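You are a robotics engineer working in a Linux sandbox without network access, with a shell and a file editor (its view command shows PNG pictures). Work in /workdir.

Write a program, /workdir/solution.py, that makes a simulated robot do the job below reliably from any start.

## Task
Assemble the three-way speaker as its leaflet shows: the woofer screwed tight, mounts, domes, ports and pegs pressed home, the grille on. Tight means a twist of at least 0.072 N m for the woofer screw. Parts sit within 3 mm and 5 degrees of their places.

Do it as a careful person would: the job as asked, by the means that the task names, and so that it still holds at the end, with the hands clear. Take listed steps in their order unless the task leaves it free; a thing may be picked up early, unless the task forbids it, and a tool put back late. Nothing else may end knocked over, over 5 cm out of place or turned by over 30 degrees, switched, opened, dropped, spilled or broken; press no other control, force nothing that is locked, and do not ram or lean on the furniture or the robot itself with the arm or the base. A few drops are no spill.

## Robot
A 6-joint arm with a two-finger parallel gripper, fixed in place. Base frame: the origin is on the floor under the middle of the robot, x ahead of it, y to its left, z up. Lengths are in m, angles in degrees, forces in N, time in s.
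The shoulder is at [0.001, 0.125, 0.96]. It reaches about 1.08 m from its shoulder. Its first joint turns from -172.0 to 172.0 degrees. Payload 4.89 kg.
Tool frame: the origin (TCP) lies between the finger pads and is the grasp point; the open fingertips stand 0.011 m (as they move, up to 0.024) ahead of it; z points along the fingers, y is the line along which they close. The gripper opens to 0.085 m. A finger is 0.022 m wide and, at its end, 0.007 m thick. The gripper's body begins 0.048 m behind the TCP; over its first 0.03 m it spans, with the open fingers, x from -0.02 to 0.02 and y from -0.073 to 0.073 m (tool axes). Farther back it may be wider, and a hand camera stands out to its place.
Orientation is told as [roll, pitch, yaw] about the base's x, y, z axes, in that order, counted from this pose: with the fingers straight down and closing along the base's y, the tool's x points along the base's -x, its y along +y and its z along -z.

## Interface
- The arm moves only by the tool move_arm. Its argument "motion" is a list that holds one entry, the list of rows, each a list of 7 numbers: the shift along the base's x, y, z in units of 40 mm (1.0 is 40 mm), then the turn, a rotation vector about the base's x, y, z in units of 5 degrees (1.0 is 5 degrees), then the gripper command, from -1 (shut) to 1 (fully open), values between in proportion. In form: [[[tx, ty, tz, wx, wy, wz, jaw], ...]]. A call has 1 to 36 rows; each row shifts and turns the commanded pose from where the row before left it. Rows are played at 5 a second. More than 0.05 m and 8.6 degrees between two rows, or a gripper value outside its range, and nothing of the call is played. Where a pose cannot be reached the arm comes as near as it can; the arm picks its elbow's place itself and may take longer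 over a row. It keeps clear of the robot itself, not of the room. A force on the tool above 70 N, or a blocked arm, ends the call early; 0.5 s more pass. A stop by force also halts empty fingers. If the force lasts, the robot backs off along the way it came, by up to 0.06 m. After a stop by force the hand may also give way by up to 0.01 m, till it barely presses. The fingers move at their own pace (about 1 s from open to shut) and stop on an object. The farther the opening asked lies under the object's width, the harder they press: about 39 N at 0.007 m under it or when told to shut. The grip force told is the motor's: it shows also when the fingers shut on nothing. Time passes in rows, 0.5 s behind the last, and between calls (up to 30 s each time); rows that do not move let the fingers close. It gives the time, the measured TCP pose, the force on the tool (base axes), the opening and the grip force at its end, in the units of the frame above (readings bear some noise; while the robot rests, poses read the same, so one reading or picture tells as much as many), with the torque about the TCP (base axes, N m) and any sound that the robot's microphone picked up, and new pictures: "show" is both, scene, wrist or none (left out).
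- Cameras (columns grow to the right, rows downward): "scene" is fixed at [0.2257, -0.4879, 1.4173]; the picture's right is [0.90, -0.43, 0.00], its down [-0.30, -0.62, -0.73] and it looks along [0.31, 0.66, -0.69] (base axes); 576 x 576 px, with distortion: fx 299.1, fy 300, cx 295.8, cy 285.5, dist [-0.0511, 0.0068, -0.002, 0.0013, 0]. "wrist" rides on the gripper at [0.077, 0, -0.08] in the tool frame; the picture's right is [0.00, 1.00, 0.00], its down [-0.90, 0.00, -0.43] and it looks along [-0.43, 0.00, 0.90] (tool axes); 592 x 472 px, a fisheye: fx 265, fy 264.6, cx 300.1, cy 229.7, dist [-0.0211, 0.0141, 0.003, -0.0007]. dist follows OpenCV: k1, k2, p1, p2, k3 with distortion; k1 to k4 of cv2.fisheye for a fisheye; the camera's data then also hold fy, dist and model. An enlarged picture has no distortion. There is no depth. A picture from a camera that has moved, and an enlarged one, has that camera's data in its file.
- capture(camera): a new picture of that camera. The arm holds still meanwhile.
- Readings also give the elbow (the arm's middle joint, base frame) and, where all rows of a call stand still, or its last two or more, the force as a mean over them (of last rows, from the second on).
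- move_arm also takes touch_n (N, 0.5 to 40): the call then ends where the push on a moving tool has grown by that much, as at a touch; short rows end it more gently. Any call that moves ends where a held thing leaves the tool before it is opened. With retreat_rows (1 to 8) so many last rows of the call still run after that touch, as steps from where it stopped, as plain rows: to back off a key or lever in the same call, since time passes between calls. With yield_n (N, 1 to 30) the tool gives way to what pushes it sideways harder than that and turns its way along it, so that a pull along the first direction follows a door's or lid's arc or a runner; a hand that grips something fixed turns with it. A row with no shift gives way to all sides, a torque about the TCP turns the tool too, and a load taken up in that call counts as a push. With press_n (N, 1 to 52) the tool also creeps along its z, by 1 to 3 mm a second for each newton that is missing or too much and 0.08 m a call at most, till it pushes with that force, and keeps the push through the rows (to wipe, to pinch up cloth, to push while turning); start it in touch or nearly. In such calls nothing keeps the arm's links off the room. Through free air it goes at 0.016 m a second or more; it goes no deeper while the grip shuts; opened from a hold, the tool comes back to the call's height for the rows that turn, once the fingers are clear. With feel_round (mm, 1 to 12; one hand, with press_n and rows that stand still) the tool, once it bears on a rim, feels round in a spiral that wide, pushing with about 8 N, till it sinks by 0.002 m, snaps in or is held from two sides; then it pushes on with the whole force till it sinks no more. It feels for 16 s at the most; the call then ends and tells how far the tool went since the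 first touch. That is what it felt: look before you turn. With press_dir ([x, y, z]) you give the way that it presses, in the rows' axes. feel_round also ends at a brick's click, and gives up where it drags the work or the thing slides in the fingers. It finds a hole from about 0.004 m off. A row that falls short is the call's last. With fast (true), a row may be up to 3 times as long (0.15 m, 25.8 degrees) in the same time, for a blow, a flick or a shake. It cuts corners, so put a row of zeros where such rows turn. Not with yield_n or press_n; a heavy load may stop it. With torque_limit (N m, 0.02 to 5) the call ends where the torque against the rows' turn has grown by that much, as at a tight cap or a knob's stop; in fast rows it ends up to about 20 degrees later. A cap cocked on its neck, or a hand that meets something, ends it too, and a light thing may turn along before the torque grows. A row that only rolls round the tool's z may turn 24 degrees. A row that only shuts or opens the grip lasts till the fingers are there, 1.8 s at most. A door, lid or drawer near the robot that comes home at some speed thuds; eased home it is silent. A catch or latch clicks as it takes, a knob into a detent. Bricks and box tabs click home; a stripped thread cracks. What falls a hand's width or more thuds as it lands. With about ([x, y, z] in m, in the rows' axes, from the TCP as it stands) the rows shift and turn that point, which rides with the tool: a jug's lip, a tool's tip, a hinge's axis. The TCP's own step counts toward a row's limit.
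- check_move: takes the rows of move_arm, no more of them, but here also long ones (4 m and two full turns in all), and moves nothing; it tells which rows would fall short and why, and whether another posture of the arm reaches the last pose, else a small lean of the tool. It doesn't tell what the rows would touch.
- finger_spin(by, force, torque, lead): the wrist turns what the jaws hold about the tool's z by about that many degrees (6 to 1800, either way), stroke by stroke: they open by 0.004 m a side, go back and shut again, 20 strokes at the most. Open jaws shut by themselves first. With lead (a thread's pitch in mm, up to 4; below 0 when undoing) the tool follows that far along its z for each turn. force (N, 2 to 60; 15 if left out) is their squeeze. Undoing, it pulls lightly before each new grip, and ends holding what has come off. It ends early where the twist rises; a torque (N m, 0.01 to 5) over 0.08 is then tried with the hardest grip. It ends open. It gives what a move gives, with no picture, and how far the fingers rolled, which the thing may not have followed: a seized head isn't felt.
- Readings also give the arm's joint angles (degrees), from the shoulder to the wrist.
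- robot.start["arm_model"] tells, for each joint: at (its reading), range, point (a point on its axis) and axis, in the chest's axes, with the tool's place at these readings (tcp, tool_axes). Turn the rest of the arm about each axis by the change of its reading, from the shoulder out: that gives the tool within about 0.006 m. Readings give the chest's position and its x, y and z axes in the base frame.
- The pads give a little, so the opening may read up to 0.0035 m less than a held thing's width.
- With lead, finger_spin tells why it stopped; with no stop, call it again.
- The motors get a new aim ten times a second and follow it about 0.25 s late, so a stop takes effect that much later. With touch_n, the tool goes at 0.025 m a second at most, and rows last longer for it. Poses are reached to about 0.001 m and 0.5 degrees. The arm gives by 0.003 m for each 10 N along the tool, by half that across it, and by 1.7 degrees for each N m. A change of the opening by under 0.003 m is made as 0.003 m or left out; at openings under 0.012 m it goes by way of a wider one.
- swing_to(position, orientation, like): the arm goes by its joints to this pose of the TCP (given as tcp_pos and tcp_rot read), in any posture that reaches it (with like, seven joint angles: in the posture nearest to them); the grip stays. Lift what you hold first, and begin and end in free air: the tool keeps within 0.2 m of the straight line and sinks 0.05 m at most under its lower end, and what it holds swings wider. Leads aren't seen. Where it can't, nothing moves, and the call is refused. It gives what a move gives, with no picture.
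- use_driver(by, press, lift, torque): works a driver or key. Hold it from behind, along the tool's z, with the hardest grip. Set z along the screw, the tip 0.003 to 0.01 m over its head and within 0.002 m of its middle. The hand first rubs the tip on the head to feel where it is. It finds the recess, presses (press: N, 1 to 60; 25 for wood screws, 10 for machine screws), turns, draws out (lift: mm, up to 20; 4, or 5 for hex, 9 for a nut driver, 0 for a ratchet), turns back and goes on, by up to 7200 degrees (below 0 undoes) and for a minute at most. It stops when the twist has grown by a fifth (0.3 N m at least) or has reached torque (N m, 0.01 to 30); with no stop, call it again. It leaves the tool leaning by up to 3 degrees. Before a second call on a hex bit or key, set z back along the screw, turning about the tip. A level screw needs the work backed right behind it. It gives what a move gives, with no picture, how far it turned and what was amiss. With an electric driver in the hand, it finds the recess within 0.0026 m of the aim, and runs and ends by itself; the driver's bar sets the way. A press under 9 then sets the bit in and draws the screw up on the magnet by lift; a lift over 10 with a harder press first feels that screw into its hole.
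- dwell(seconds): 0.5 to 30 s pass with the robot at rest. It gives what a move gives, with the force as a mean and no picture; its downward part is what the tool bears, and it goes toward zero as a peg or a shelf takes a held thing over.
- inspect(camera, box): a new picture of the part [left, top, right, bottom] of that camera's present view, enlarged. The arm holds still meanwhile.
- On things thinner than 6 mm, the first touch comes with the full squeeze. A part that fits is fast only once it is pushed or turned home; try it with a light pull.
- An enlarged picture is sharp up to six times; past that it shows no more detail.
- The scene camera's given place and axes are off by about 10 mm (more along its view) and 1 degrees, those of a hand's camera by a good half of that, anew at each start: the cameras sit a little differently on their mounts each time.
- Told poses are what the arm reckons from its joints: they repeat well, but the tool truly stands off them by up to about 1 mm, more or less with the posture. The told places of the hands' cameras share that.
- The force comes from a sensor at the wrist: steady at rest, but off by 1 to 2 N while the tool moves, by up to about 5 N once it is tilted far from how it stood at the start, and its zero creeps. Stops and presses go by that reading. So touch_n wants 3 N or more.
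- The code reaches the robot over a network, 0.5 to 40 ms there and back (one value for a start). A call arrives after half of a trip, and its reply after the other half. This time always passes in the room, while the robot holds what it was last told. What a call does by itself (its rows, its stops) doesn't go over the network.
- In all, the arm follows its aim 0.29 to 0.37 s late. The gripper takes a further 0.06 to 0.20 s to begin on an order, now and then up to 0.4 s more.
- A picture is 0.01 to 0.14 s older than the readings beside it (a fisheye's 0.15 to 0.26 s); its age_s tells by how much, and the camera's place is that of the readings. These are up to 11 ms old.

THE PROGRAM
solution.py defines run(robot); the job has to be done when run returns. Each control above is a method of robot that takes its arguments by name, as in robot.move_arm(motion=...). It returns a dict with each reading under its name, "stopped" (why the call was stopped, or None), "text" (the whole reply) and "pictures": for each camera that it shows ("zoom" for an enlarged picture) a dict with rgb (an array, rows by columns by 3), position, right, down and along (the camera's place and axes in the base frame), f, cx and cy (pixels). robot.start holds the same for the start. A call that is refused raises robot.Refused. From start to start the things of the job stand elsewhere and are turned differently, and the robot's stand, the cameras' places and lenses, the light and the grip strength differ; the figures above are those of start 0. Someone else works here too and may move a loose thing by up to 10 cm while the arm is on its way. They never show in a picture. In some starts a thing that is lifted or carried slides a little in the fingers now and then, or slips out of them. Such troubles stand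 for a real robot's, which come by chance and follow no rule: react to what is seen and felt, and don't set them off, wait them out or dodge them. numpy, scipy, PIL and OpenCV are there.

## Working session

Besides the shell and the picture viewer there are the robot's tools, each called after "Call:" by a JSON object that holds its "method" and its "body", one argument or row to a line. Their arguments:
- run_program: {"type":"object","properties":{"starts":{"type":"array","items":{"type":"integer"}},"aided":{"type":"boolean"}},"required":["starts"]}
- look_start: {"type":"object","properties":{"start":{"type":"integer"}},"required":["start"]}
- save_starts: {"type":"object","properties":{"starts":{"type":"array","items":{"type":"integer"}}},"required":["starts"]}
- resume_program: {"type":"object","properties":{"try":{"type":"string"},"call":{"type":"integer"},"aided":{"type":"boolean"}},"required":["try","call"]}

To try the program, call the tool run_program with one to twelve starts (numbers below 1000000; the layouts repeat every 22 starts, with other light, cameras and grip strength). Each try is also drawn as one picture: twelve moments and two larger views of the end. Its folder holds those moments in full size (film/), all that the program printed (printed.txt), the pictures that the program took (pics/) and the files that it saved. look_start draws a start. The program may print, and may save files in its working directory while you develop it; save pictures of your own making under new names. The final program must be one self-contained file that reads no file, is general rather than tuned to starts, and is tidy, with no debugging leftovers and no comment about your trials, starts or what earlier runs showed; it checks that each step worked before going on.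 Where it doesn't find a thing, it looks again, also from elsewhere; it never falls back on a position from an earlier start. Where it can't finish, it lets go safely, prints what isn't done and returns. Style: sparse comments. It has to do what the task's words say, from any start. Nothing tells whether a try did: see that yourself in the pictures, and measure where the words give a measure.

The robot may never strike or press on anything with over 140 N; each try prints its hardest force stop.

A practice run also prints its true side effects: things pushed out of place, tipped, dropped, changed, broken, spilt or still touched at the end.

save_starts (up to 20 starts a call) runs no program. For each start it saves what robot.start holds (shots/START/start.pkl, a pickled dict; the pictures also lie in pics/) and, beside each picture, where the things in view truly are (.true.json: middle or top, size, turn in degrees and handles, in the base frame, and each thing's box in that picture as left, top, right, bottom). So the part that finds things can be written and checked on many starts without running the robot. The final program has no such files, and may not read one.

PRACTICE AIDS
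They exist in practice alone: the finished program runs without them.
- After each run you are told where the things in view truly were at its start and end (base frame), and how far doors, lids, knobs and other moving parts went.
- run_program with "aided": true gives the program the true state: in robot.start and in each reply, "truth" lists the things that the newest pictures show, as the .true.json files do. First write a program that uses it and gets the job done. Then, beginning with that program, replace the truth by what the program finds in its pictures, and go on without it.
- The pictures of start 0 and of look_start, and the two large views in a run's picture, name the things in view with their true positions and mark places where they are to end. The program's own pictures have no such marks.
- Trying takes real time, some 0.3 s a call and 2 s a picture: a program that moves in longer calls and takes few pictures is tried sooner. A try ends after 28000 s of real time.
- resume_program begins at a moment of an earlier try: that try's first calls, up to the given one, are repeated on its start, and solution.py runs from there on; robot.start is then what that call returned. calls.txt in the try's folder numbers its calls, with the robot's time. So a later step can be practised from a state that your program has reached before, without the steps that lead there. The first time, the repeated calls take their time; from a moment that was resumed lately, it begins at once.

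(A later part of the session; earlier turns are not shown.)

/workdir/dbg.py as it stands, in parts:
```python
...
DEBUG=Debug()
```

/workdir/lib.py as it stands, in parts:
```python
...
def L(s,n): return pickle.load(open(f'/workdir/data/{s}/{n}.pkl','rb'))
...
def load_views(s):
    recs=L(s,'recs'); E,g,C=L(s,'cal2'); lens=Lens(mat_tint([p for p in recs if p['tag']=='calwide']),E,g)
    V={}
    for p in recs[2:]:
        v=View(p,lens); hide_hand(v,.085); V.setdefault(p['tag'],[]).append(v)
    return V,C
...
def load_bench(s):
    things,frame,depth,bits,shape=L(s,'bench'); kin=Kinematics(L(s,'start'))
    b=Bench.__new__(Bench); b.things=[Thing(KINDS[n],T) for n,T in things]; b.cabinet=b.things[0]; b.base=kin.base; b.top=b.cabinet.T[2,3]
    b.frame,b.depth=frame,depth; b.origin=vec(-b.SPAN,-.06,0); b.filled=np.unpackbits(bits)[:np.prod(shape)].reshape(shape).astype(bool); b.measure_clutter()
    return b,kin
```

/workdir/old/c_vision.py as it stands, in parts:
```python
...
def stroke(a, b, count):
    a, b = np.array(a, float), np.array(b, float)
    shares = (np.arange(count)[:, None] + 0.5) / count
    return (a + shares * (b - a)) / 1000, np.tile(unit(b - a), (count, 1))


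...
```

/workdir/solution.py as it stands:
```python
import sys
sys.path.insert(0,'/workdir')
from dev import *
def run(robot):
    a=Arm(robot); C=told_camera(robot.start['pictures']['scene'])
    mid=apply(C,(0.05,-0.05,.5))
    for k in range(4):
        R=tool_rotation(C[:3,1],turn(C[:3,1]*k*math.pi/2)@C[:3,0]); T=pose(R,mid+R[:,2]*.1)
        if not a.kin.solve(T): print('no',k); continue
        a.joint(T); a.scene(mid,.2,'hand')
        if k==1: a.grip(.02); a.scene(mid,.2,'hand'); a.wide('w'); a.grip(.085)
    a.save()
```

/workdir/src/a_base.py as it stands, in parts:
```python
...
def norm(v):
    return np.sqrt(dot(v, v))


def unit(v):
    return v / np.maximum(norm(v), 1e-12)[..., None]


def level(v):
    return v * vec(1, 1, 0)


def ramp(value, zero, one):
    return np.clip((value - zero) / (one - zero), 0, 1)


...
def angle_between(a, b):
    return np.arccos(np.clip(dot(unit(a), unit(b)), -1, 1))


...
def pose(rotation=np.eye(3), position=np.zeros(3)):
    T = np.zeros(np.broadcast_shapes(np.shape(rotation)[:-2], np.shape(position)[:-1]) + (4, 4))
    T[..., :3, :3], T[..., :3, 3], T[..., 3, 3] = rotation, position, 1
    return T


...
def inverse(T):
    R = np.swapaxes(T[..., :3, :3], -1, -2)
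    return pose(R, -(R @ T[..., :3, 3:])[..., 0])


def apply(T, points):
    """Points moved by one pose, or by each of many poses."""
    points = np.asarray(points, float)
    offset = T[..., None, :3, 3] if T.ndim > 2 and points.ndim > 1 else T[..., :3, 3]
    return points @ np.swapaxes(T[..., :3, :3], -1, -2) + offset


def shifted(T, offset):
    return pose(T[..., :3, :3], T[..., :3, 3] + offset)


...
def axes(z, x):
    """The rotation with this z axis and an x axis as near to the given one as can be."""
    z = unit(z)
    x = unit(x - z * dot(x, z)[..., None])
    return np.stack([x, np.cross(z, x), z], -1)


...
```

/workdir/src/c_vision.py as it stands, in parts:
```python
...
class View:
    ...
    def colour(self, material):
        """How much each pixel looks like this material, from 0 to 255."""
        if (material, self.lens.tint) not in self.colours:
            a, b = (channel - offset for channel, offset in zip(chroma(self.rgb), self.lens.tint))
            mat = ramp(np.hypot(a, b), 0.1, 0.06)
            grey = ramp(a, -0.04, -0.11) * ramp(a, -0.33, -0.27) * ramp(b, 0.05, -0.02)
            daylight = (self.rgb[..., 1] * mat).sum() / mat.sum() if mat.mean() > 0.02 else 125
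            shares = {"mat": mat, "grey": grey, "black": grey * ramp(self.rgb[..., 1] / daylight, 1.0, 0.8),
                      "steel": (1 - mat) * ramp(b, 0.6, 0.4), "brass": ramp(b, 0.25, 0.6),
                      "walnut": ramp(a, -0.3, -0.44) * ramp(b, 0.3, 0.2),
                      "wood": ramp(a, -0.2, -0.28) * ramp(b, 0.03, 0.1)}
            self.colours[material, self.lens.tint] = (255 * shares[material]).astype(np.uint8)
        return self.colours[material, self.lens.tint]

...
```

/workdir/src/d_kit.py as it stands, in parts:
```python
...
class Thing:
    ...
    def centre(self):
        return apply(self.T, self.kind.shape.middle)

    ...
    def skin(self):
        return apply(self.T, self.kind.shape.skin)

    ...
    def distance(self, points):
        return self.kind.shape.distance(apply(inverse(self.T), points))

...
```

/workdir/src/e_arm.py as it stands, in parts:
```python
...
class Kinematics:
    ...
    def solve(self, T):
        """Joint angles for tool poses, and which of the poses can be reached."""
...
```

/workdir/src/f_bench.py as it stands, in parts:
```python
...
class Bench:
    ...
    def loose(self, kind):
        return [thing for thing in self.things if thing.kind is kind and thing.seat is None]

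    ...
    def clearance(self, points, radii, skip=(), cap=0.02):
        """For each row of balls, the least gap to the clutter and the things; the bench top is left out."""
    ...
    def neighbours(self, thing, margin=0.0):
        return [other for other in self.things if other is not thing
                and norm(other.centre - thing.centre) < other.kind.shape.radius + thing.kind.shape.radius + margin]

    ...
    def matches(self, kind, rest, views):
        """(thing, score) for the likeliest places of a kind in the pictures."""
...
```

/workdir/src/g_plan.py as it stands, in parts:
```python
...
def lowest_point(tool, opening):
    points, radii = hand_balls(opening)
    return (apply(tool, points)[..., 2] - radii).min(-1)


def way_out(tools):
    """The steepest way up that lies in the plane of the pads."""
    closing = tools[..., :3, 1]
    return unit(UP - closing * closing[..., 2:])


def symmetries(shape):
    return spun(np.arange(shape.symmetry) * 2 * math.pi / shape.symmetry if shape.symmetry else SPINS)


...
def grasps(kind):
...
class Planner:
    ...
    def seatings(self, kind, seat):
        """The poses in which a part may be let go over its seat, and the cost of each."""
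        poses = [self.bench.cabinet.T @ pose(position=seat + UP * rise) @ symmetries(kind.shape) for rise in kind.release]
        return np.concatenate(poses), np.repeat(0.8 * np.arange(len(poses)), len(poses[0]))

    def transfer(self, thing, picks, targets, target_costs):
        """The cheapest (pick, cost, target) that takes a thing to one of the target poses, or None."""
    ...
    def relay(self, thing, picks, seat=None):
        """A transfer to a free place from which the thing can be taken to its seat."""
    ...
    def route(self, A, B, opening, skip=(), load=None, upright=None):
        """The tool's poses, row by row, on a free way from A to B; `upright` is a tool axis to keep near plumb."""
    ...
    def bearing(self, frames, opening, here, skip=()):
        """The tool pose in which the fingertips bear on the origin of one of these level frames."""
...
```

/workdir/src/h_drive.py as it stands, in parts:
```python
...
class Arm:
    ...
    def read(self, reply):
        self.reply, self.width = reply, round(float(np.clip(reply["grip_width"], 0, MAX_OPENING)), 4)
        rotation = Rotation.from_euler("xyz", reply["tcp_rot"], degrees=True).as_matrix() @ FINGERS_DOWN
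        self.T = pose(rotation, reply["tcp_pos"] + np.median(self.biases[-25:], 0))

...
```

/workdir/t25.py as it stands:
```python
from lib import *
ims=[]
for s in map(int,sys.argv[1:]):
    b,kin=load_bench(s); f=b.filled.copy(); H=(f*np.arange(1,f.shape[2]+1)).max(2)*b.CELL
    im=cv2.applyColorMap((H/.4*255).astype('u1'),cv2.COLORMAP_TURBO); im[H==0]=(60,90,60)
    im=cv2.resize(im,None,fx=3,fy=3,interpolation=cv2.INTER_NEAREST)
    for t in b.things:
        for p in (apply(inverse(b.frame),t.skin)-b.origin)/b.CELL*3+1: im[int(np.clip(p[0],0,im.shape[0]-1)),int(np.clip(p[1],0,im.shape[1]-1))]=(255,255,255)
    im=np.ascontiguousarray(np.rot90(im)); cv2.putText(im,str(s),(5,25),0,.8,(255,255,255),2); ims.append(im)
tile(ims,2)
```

View /workdir/v/a.png

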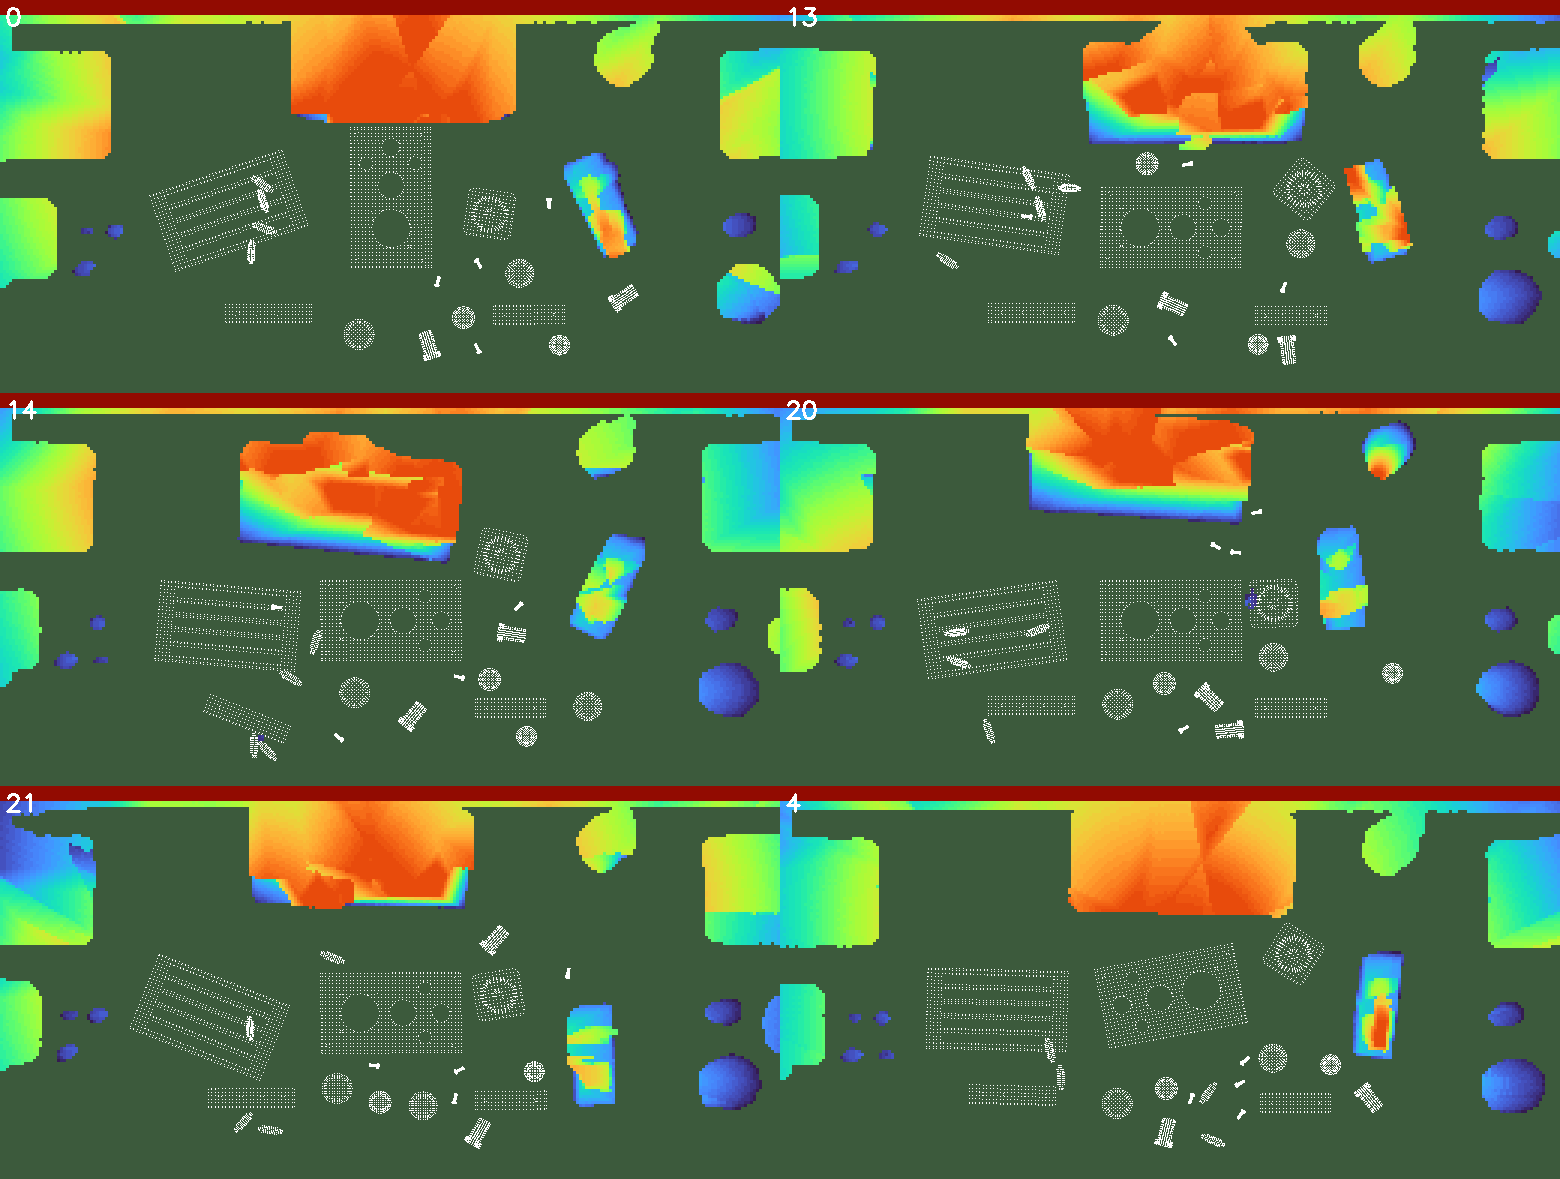

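View /workdir/v/b.png

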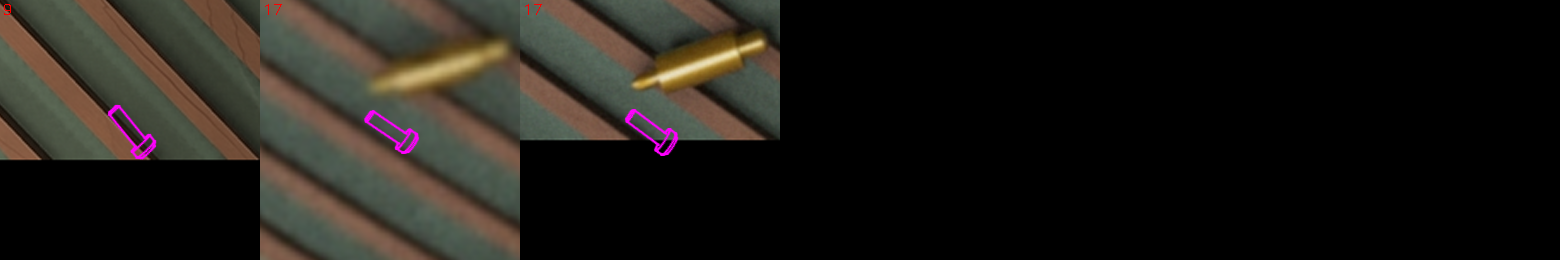

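```bash
cd /workdir; python3 - <<'E'
p='src/c_vision.py'; s=open(p).read()
s=s.replace('"steel": (1 - mat) * ramp(b, 0.6, 0.4), "brass": ramp(b, 0.25, 0.6),','"steel": np.maximum(grey, 0.5 * (1 - mat)), "brass": ramp(b, 0.25, 0.6),')
open(p,'w').write(s)
E
cat > t32.py <<'E'
from lib import *
for s in map(int,sys.argv[1:]):
    V,C=load_views(s); b,kin=load_bench(s); b.refuted=[]; b.things=[t for t in b.things if t.kind is not SCREW]
    tr=[vec(*x['centre']) for x in L(s,'truth') if x['name']=='woofer screw']
    m=sorted(b.matches(SCREW,0,sum(V.values(),[])),key=second,reverse=True)
    print(s,len(tr),[(round(float(sc),2),round(min([norm(t.centre-c) for c in tr],default=1)*1000)) for t,sc in m],flush=True)
    b.things+=[t for t,_ in m[:4]]
    d=list(L(s,'bench')); d[0]=[(t.kind.name,t.T) for t in b.things]; pickle.dump(tuple(d),open(f'data/{s}/bench.pkl','wb'))
E
cat > t33.py <<'E'
import lib
from lib import *
DEBUG.g=vars(lib)
verbose='-v' in sys.argv
for s in [int(a) for a in sys.argv[1:] if a!='-v']:
    b,kin=load_bench(s); P=Planner(kin,b); t0=time.time(); out=[]; rows=0
    here=pose(FINGERS_DOWN,b.cabinet.centre-.15*unit(level(b.cabinet.centre))+UP*.25)
    def go(B,opening,thing=None,G=None):
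        global here,rows
        load=None if thing is None else apply(inverse(G),thing.kind.shape.skin[::len(thing.kind.shape.skin)//300+1])
        try: rows+=len(P.route(here,B,opening,[thing] if thing else (),load,G[2,:3] if thing and thing.kind.shape.symmetry else None))
        except Trouble: out.append(f'NOROUTE {kind.name} {"carry" if thing else "empty"}')
        here=B
    for kind in PARTS:
        seated=[]
        for seat in np.array(kind.seats)/1000:
            for rep in range(3):
                opts=[]
                for t in b.loose(kind):
                    picks=P.picks(t,here); plan=P.transfer(t,picks,*P.seatings(kind,seat))
                    opts.append(((plan[1] if plan else 20 if picks else 40)-200*(t.centre[2]-b.top),t,picks,plan))
                _,t,picks,plan=min(opts,key=lambda e:e[0]); direct=plan is not None
                plan=plan or P.relay(t,picks,seat)
                if not plan: out.append(f'FAIL {kind.name} picks {len(picks)} at {t.centre.round(3)}'); t.T=b.cabinet.T@pose(position=seat); break
                if verbose or plan[1]>4 or not direct: out.append(f'{kind.name} {"" if direct else "RELAY"} '+DEBUG.plan(plan))
                (g,_,start),_,end=plan; t.T=start
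                go(shifted(start@g.G,HOVER*way_out(start@g.G)),g.opening)
                go(shifted(end@g.G,UP*((b.cabinet.T[2,3]+seat[2]+kind.travel-end[2,3]+.018) if direct else .03)),g.width,t,g.G)
                t.T=end
                if direct: break
            t.seat=seat; t.T=b.cabinet.T@pose(position=seat+UP*(.0045 if kind is SCREW else 0)); seated.append(t)
            here=shifted(here,UP*.02)
            if kind.straddle:
                try:
                    T=P.bearing(t.T@pose(position=UP*kind.straddle[0])@symmetries(kind.shape),kind.straddle[1],here,[t]); go(shifted(T,UP*.025),kind.straddle[1])
                    lean=angle_between(T[:3,2],-UP)/DEGREE
                    if lean>1: out.append(f'press {kind.name} lean {lean:.0f}')
                except Trouble: out.append(f'FAIL press {kind.name}')
        if kind is SCREW:
            w=[]
            for t in seated:
                try:
                    T,sweep=P.stroke(t,apply(b.cabinet.T,t.seat+UP*.016),.016); go(shifted(T,UP*.025),.016); w.append(f'{angle_between(T[:3,2],-UP)/DEGREE:.0f}/{sweep/DEGREE:.0f}')
                except Trouble: w.append('FAIL')
            out.append('strokes '+' '.join(w))
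    print(f'== {s}: rows {rows} cpu {time.time()-t0:.0f}',*out,sep='\n   ',flush=True)
E
export OMP_NUM_THREADS=1 OPENBLAS_NUM_THREADS=1; (python3 t32.py 0 1 2 3 4 5 6 7 8 9 10 > o1 2>&1 &  python3 t32.py 11 12 13 14 15 16 17 18 19 20 21 > o2 2>&1; wait); cat o1 o2; timeout 300 python3 t33.py 1 -v
```

```text
0 4 [(1.18, 2), (1.12, 2), (1.11, 1), (1.1, 1), (0.76, 174)]
1 4 [(1.2, 1), (1.19, 2), (1.11, 1), (1.1, 1), (0.64, 367), (0.57, 164)]
2 4 [(1.21, 1), (1.16, 1), (1.08, 1), (1.08, 2), (0.39, 86)]
3 4 [(1.27, 3), (1.15, 1), (1.13, 3), (1.11, 2), (0.3, 718)]
4 4 [(1.2, 1), (1.19, 3), (1.15, 1), (1.15, 2)]
5 4 [(1.25, 2), (1.19, 2), (1.18, 60), (1.18, 1), (1.13, 2)]
6 4 [(1.17, 1), (1.15, 1), (1.15, 2), (1.1, 1), (0.64, 68), (0.63, 392)]
7 4 [(1.23, 3), (1.19, 2), (1.11, 2), (1.1, 3)]
8 4 [(1.24, 1), (1.2, 1), (1.17, 2), (1.12, 1)]
9 4 [(1.24, 2), (1.18, 3), (1.15, 3), (1.13, 3), (0.81, 87)]
10 4 [(1.17, 0), (1.17, 2), (1.16, 2), (1.14, 1)]
11 4 [(1.22, 2), (1.18, 1), (1.18, 2), (1.12, 1), (0.65, 138)]
12 4 [(1.18, 0), (1.15, 2), (1.13, 2), (1.12, 1)]
13 4 [(1.25, 2), (1.17, 2), (1.17, 1), (1.08, 1), (0.6, 103), (0.58, 87)]
14 4 [(1.25, 2), (1.2, 1), (1.15, 3), (1.1, 1), (0.72, 167), (0.46, 440)]
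15 4 [(1.15, 1), (1.15, 2), (1.12, 1), (1.09, 2), (0.55, 77)]
16 4 [(1.17, 1), (1.16, 1), (1.07, 2), (0.89, 1), (0.88, 104), (0.76, 108)]
17 4 [(1.21, 2), (1.15, 2), (1.15, 1), (1.12, 2), (0.73, 82)]
18 4 [(1.28, 1), (1.19, 2), (1.15, 2), (1.12, 2)]
19 4 [(1.16, 1), (1.16, 2), (1.16, 2), (1.14, 2), (0.18, 592)]
20 4 [(1.24, 1), (1.23, 2), (1.2, 2), (1.09, 0)]
21 4 [(1.21, 1), (1.19, 1), (1.15, 1), (0.99, 2)]
== 1: rows 858 cpu 9
   woofer  cost 0.64/1.08 grasp 0.10 w 20/31 lean 36>36 r 1.03>0.85 z 752.5
   screw  cost 2.01/3.49 grasp 1.00 w 9/20 lean 52>30 r 0.71>0.81 z 792.5
   screw RELAY cost 0.77/0.98 grasp 0.60 w 9/20 lean 0>0 r 0.87>0.74 z 722.8
   screw  cost 1.85/4.40 grasp 1.00 w 9/20 lean 45>38 r 0.74>0.83 z 794.5
   screw RELAY cost 0.39/0.69 grasp 0.30 w 9/20 lean 0>0 r 0.81>0.73 z 722.8
   screw  cost 2.71/4.76 grasp 1.00 w 9/20 lean 60>22 r 0.73>0.90 z 794.5
   FAIL screw picks 0 at [0.978 0.187 0.723]
   strokes 0/330 0/338 0/338 0/338
   midrange mount  cost 0.44/0.94 grasp 0.30 w 60/71 lean 0>0 r 0.62>0.83 z 765.0
   tweeter mount  cost 0.38/0.99 grasp 0.30 w 44/55 lean 0>0 r 0.70>0.82 z 775.0
   midrange dome  cost 0.40/0.89 grasp 0.30 w 56/67 lean 8>8 r 0.92>0.83 z 779.0
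   tweeter dome  cost 0.36/0.73 grasp 0.30 w 40/51 lean 0>0 r 0.82>0.82 z 789.0
   port  cost 0.91/2.37 grasp 0.15 w 35/46 lean 39>45 r 0.60>0.78 z 763.0
   port  cost 0.48/2.15 grasp 0.15 w 35/46 lean 32>53 r 0.84>0.87 z 763.0
   peg  cost 2.26/3.61 grasp 0.50 w 14/25 lean 27>68 r 0.80>0.75 z 789.0
   peg  cost 1.57/2.43 grasp 1.00 w 14/25 lean 38>53 r 0.68>0.81 z 789.0
   peg  cost 1.51/2.80 grasp 1.00 w 14/25 lean 22>68 r 0.65>0.94 z 789.0
   press peg lean 12
   peg RELAY cost 1.27/1.62 grasp 0.70 w 14/25 lean 1>8 r 0.85>0.66 z 727.4
   peg  cost 1.30/2.24 grasp 0.50 w 14/25 lean 38>53 r 0.66>0.88 z 789.0
   grille  cost 0.52/0.58 grasp 0.30 w 38/49 lean 0>0 r 0.82>0.84 z 826.0
```

```bash
cd /workdir; python3 t25.py 1 5; cat > t34.py <<'E'
from lib import *
b,kin=load_bench(1); P=Planner(kin,b)
t=max(b.loose(SCREW),key=lambda t:norm(level(t.centre))); print(t.T,[(o.kind.name,round(float(o.distance(t.centre[None])[0]),3)) for o in b.neighbours(t,.06)], b.clearance(t.centre[None,None],0,[t],cap=.2),b.top)
b.things=[x for x in b.things if x.kind is not WOOFER]
T=pose(axes(t.T[:3,2],-UP),t.T[:3,3]); o=grasps(SCREW); print(len(o))
tools=(T@symmetries(SCREW.shape)@np.array([g.G for g in o])[:,None]).reshape(-1,4,4)
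j,ok=kin.solve(tools); print(ok.sum()); lean=angle_between(tools[:,:3,2],-UP); ok&=lean<STEEPEST; print(ok.sum())
ok&=kin.solve(shifted(tools,.06*way_out(tools)))[1]; print(ok.sum())
low=lowest_point(tools,.009)-b.top; print(np.sort(low[ok])[::-1][:20]*1000)
E
python3 t34.py
```

```text
[[ 0.0258 -0.9818  0.1882  0.9758]
 [ 0.1332  0.19    0.9727  0.1775]
 [-0.9907  0.      0.1357  0.7218]
 [ 0.      0.      0.      1.    ]] [('midrange dome', 0.041)] [0.0248] 0.7200317461605116
900
3812
2364
2364
[ 0.4173  0.4173  0.4173  0.4173  0.1744  0.1744  0.1744  0.1744  0.0103  0.0103 -0.0012 -0.0012 -0.0012 -0.0012 -0.1008 -0.1008 -0.1066 -0.1066 -0.1066 -0.1066]
```

View /workdir/v/a.png

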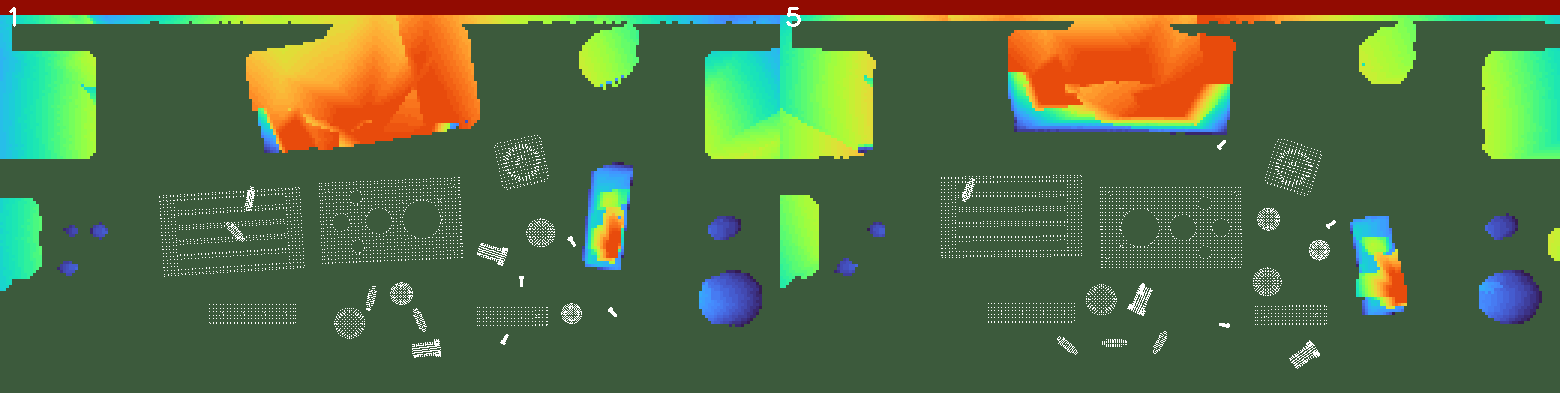

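```bash
cd /workdir; ls; wc -l src/*; cat build.py dbg.py lib.py
```

```text
E1.pkl
__pycache__
build.py
collect.py
data
dbg.py
dev.py
held.pkl
lib.py
mont.py
o1
o2
old
pics
runs
shots
show_truth.py
solution.py
src
start0
t1.py
t10.py
t11.py
t12.py
t13.py
t14.py
t15.py
t16.py
t17.py
t18.py
t19.py
t2.py
t20.py
t21.py
t22.py
t23.py
t24.py
t25.py
t26.py
t27.py
t28.py
t29.py
t3.py
t30.py
t31.py
t32.py
t33.py
t34.py
t4.py
t5.py
t6.py
t7.py
t8.py
t9.py
v
      0 src/__pycache__
    135 src/a_base.py
    161 src/b_shapes.py
    233 src/c_vision.py
     98 src/d_kit.py
    114 src/e_arm.py
    295 src/f_bench.py
    250 src/g_plan.py
     81 src/h_drive.py
    525 src/i_job.py
   1892 total
import glob,sys,re
text=''.join(open(f).read() for f in sorted(glob.glob('/workdir/src/[a-w]_*.py')))
if 'final' in sys.argv:
    text=''.join(l for l in text.splitlines(True) if not l.lstrip().startswith('DEBUG'))
    assert 'DEBUG' not in text
else:
    text=text.replace("\nUP = ","\nimport sys; sys.path.insert(0,'/workdir'); from dbg import DEBUG\nUP = ",1)
    for a in sys.argv[1:]: text+=open(a).read()
open('/workdir/solution.py','w').write(text); compile(text,'solution.py','exec')
import pickle,time,math
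import numpy as np, cv2
np.set_printoptions(precision=2,suppress=True,linewidth=200)
class Debug:
    "Development log; the build leaves every line that calls it out of the final program."
    def __init__(s): s.g=None; s.job=None; s.n=0; s.t0=time.time(); s.log=None; s.calls=0; s.quiet=True; s.pics=[]
    def __call__(s,*a):
        if s.quiet: return
        t=s.job.arm.reply['time'] if s.job else 0
        s.log.write(f'{t:6.1f} {time.time()-s.t0:5.0f} '+' '.join(f'{x:.4g}' if isinstance(x,float) else str(x) for x in a)+'\n'); s.log.flush()
    def detail(s,*a): s('   cand',*[(np.round(x*1000) if isinstance(x,np.ndarray) else float(x) if not isinstance(x,str) else x) for x in a])
    def begin(s,job):
        s.job=job; s.quiet=False; s.log=open('log.txt','w'); s.g=job.survey.__globals__
    def keep(s,picture,arm): pass
    def move(s,arm,chain,guards):
        if s.quiet: return
        r=arm.reply
        if r['stopped'] or r.get('heard') or any('reach' in k for k in r): s('   move',guards,'|',r['stopped'],'|',r.get('heard'),[k for k in r if 'reach' in k],'F',r['ft_force'],'err',(arm.T-chain[-1])[:3,3]*1000)
    def fit(s,what,thing,T,q,views,*more):
        if s.quiet: return
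        g=s.g; s.n+=1; sh=thing.kind.shape
        s(f'   #{s.n}',what,thing.kind.name,'q',round(float(q),2),'d',(g['apply'](T,sh.middle)-thing.centre)*1000,'rot',np.degrees(g['rotvec_of'](T[:3,:3]@thing.T[:3,:3].T)),*more)
        ims=[]
        for v in views:
            im=v.rgb[...,::-1].copy(); im[v.clear==0]//=2
            P,_=sh.outline(g['apply'](g['inverse'](T),v.eye))
            for u in v.project(g['apply'](T,P)): cv2.circle(im,(int(u[0]*8),int(u[1]*8)),8,(255,0,255),-1,cv2.LINE_AA,3)
            ims.append(cv2.resize(im,None,fx=592/im.shape[0],fy=592/im.shape[0]))
        im=np.hstack(ims); cv2.putText(im,f'{s.n} {what} {thing.kind.name} {q:.2f}',(4,22),0,.7,(0,0,255),2); cv2.imwrite(f'f{s.n:03d}.jpg',im)
        pickle.dump(dict(what=what,kind=thing.kind.name,T0=thing.T,T=T,q=q,tool=s.job.arm.T,width=s.job.arm.width,lens=(views[0].lens.tint,views[0].lens.correction,views[0].lens.gain),
            things=[(t.kind.name,t.T,t.seat is not None) for t in s.job.bench.things if t is not thing],
            views=[(cv2.imencode('.png',v.rgb)[1],v.told,v.focal,v.centre,v.fisheye,np.packbits(v.clear)) for v in views]),open(f'f{s.n:03d}.pkl','wb')) if what!='register' or q<.6 else None
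    def plan(s,plan):
        g=s.g; (grasp,c,start),total,end=plan; lean=lambda T:round(math.degrees(g['angle_between']((T@grasp.G)[:3,2],-g['UP'])))
        R=grasp.G[:3,:3]; spot=R.T@(np.array([0,0,0.])-grasp.G[:3,3])
        return f"cost {c:.2f}/{total:.2f} grasp {grasp.cost:.2f} w {grasp.width*1000:.0f}/{grasp.opening*1000:.0f} lean {lean(start)}>{lean(end)} r {np.hypot(start[0,3]-.06,start[1,3]):.2f}>{np.hypot(end[0,3]-.06,end[1,3]):.2f} z {end[2,3]*1000:.1f}"
    def checkpoint(s,job,steps):
        b=job.bench
        pickle.dump(dict(things=[(t.kind.name,t.T,t.seat) for t in b.things],frame=b.frame,depth=b.depth,top=b.top,bits=np.packbits(b.filled),shape=b.filled.shape,
            lens=(job.arm.lens.tint,job.arm.lens.correction,job.arm.lens.gain),biases=job.arm.biases,opening=job.arm.opening,left=len(steps),time=job.arm.reply['time']),open(f'state{len(steps):02d}.pkl','wb'))
        s('checkpoint',len(steps))
DEBUG=Debug()
import glob,pickle,time,sys
from dbg import DEBUG
for _f in sorted(glob.glob('/workdir/src/[a-w]_*.py')): exec(compile(open(_f).read(),_f,'exec'))
np.set_printoptions(precision=4,suppress=True,linewidth=200)
NAMES={'cabinet':'three-way cabinet','woofer':'square woofer','grille':'slatted grille','midrange dome':'dome midrange','tweeter dome':'dome tweeter','port':'bass port','peg':'grille peg','screw':'woofer screw'}
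def L(s,n): return pickle.load(open(f'/workdir/data/{s}/{n}.pkl','rb'))
def draw(view,things,scale=1):
    im=cv2.resize(view.rgb[...,::-1].copy(),None,fx=scale,fy=scale,interpolation=cv2.INTER_CUBIC)
    for t in things:
        P,_=t.kind.shape.outline(apply(inverse(t.T),view.eye))
        for u in (view.project(apply(t.T,P))+.5)*scale-.5: cv2.circle(im,(int(u[0]*8),int(u[1]*8)),6,(255,0,255),-1,cv2.LINE_AA,3)
    return im
def tile(ims,cols,size=None,out='/workdir/v/a.png'):
    if size: ims=[cv2.resize(i,None,fx=size/max(i.shape[:2]),fy=size/max(i.shape[:2]),interpolation=cv2.INTER_AREA) for i in ims]
    H=max(i.shape[0] for i in ims);W=max(i.shape[1] for i in ims)
    ims=[cv2.copyMakeBorder(i,0,H-i.shape[0],0,W-i.shape[1],0) for i in ims]
    while len(ims)%cols: ims.append(np.zeros_like(ims[0]))
    cv2.imwrite(out,np.vstack([np.hstack(ims[i:i+cols]) for i in range(0,len(ims),cols)]))
def load_views(s):
    recs=L(s,'recs'); E,g,C=L(s,'cal2'); lens=Lens(mat_tint([p for p in recs if p['tag']=='calwide']),E,g)
    V={}
    for p in recs[2:]:
        v=View(p,lens); hide_hand(v,.085); V.setdefault(p['tag'],[]).append(v)
    return V,C
KINDS={k.name:k for k in PARTS+BLOCKS+[CABINET]}
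def load_bench(s):
    things,frame,depth,bits,shape=L(s,'bench'); kin=Kinematics(L(s,'start'))
    b=Bench.__new__(Bench); b.things=[Thing(KINDS[n],T) for n,T in things]; b.cabinet=b.things[0]; b.base=kin.base; b.top=b.cabinet.T[2,3]
    b.frame,b.depth=frame,depth; b.origin=vec(-b.SPAN,-.06,0); b.filled=np.unpackbits(bits)[:np.prod(shape)].reshape(shape).astype(bool); b.measure_clutter()
    return b,kinwc: src/__pycache__: Is a directory
```

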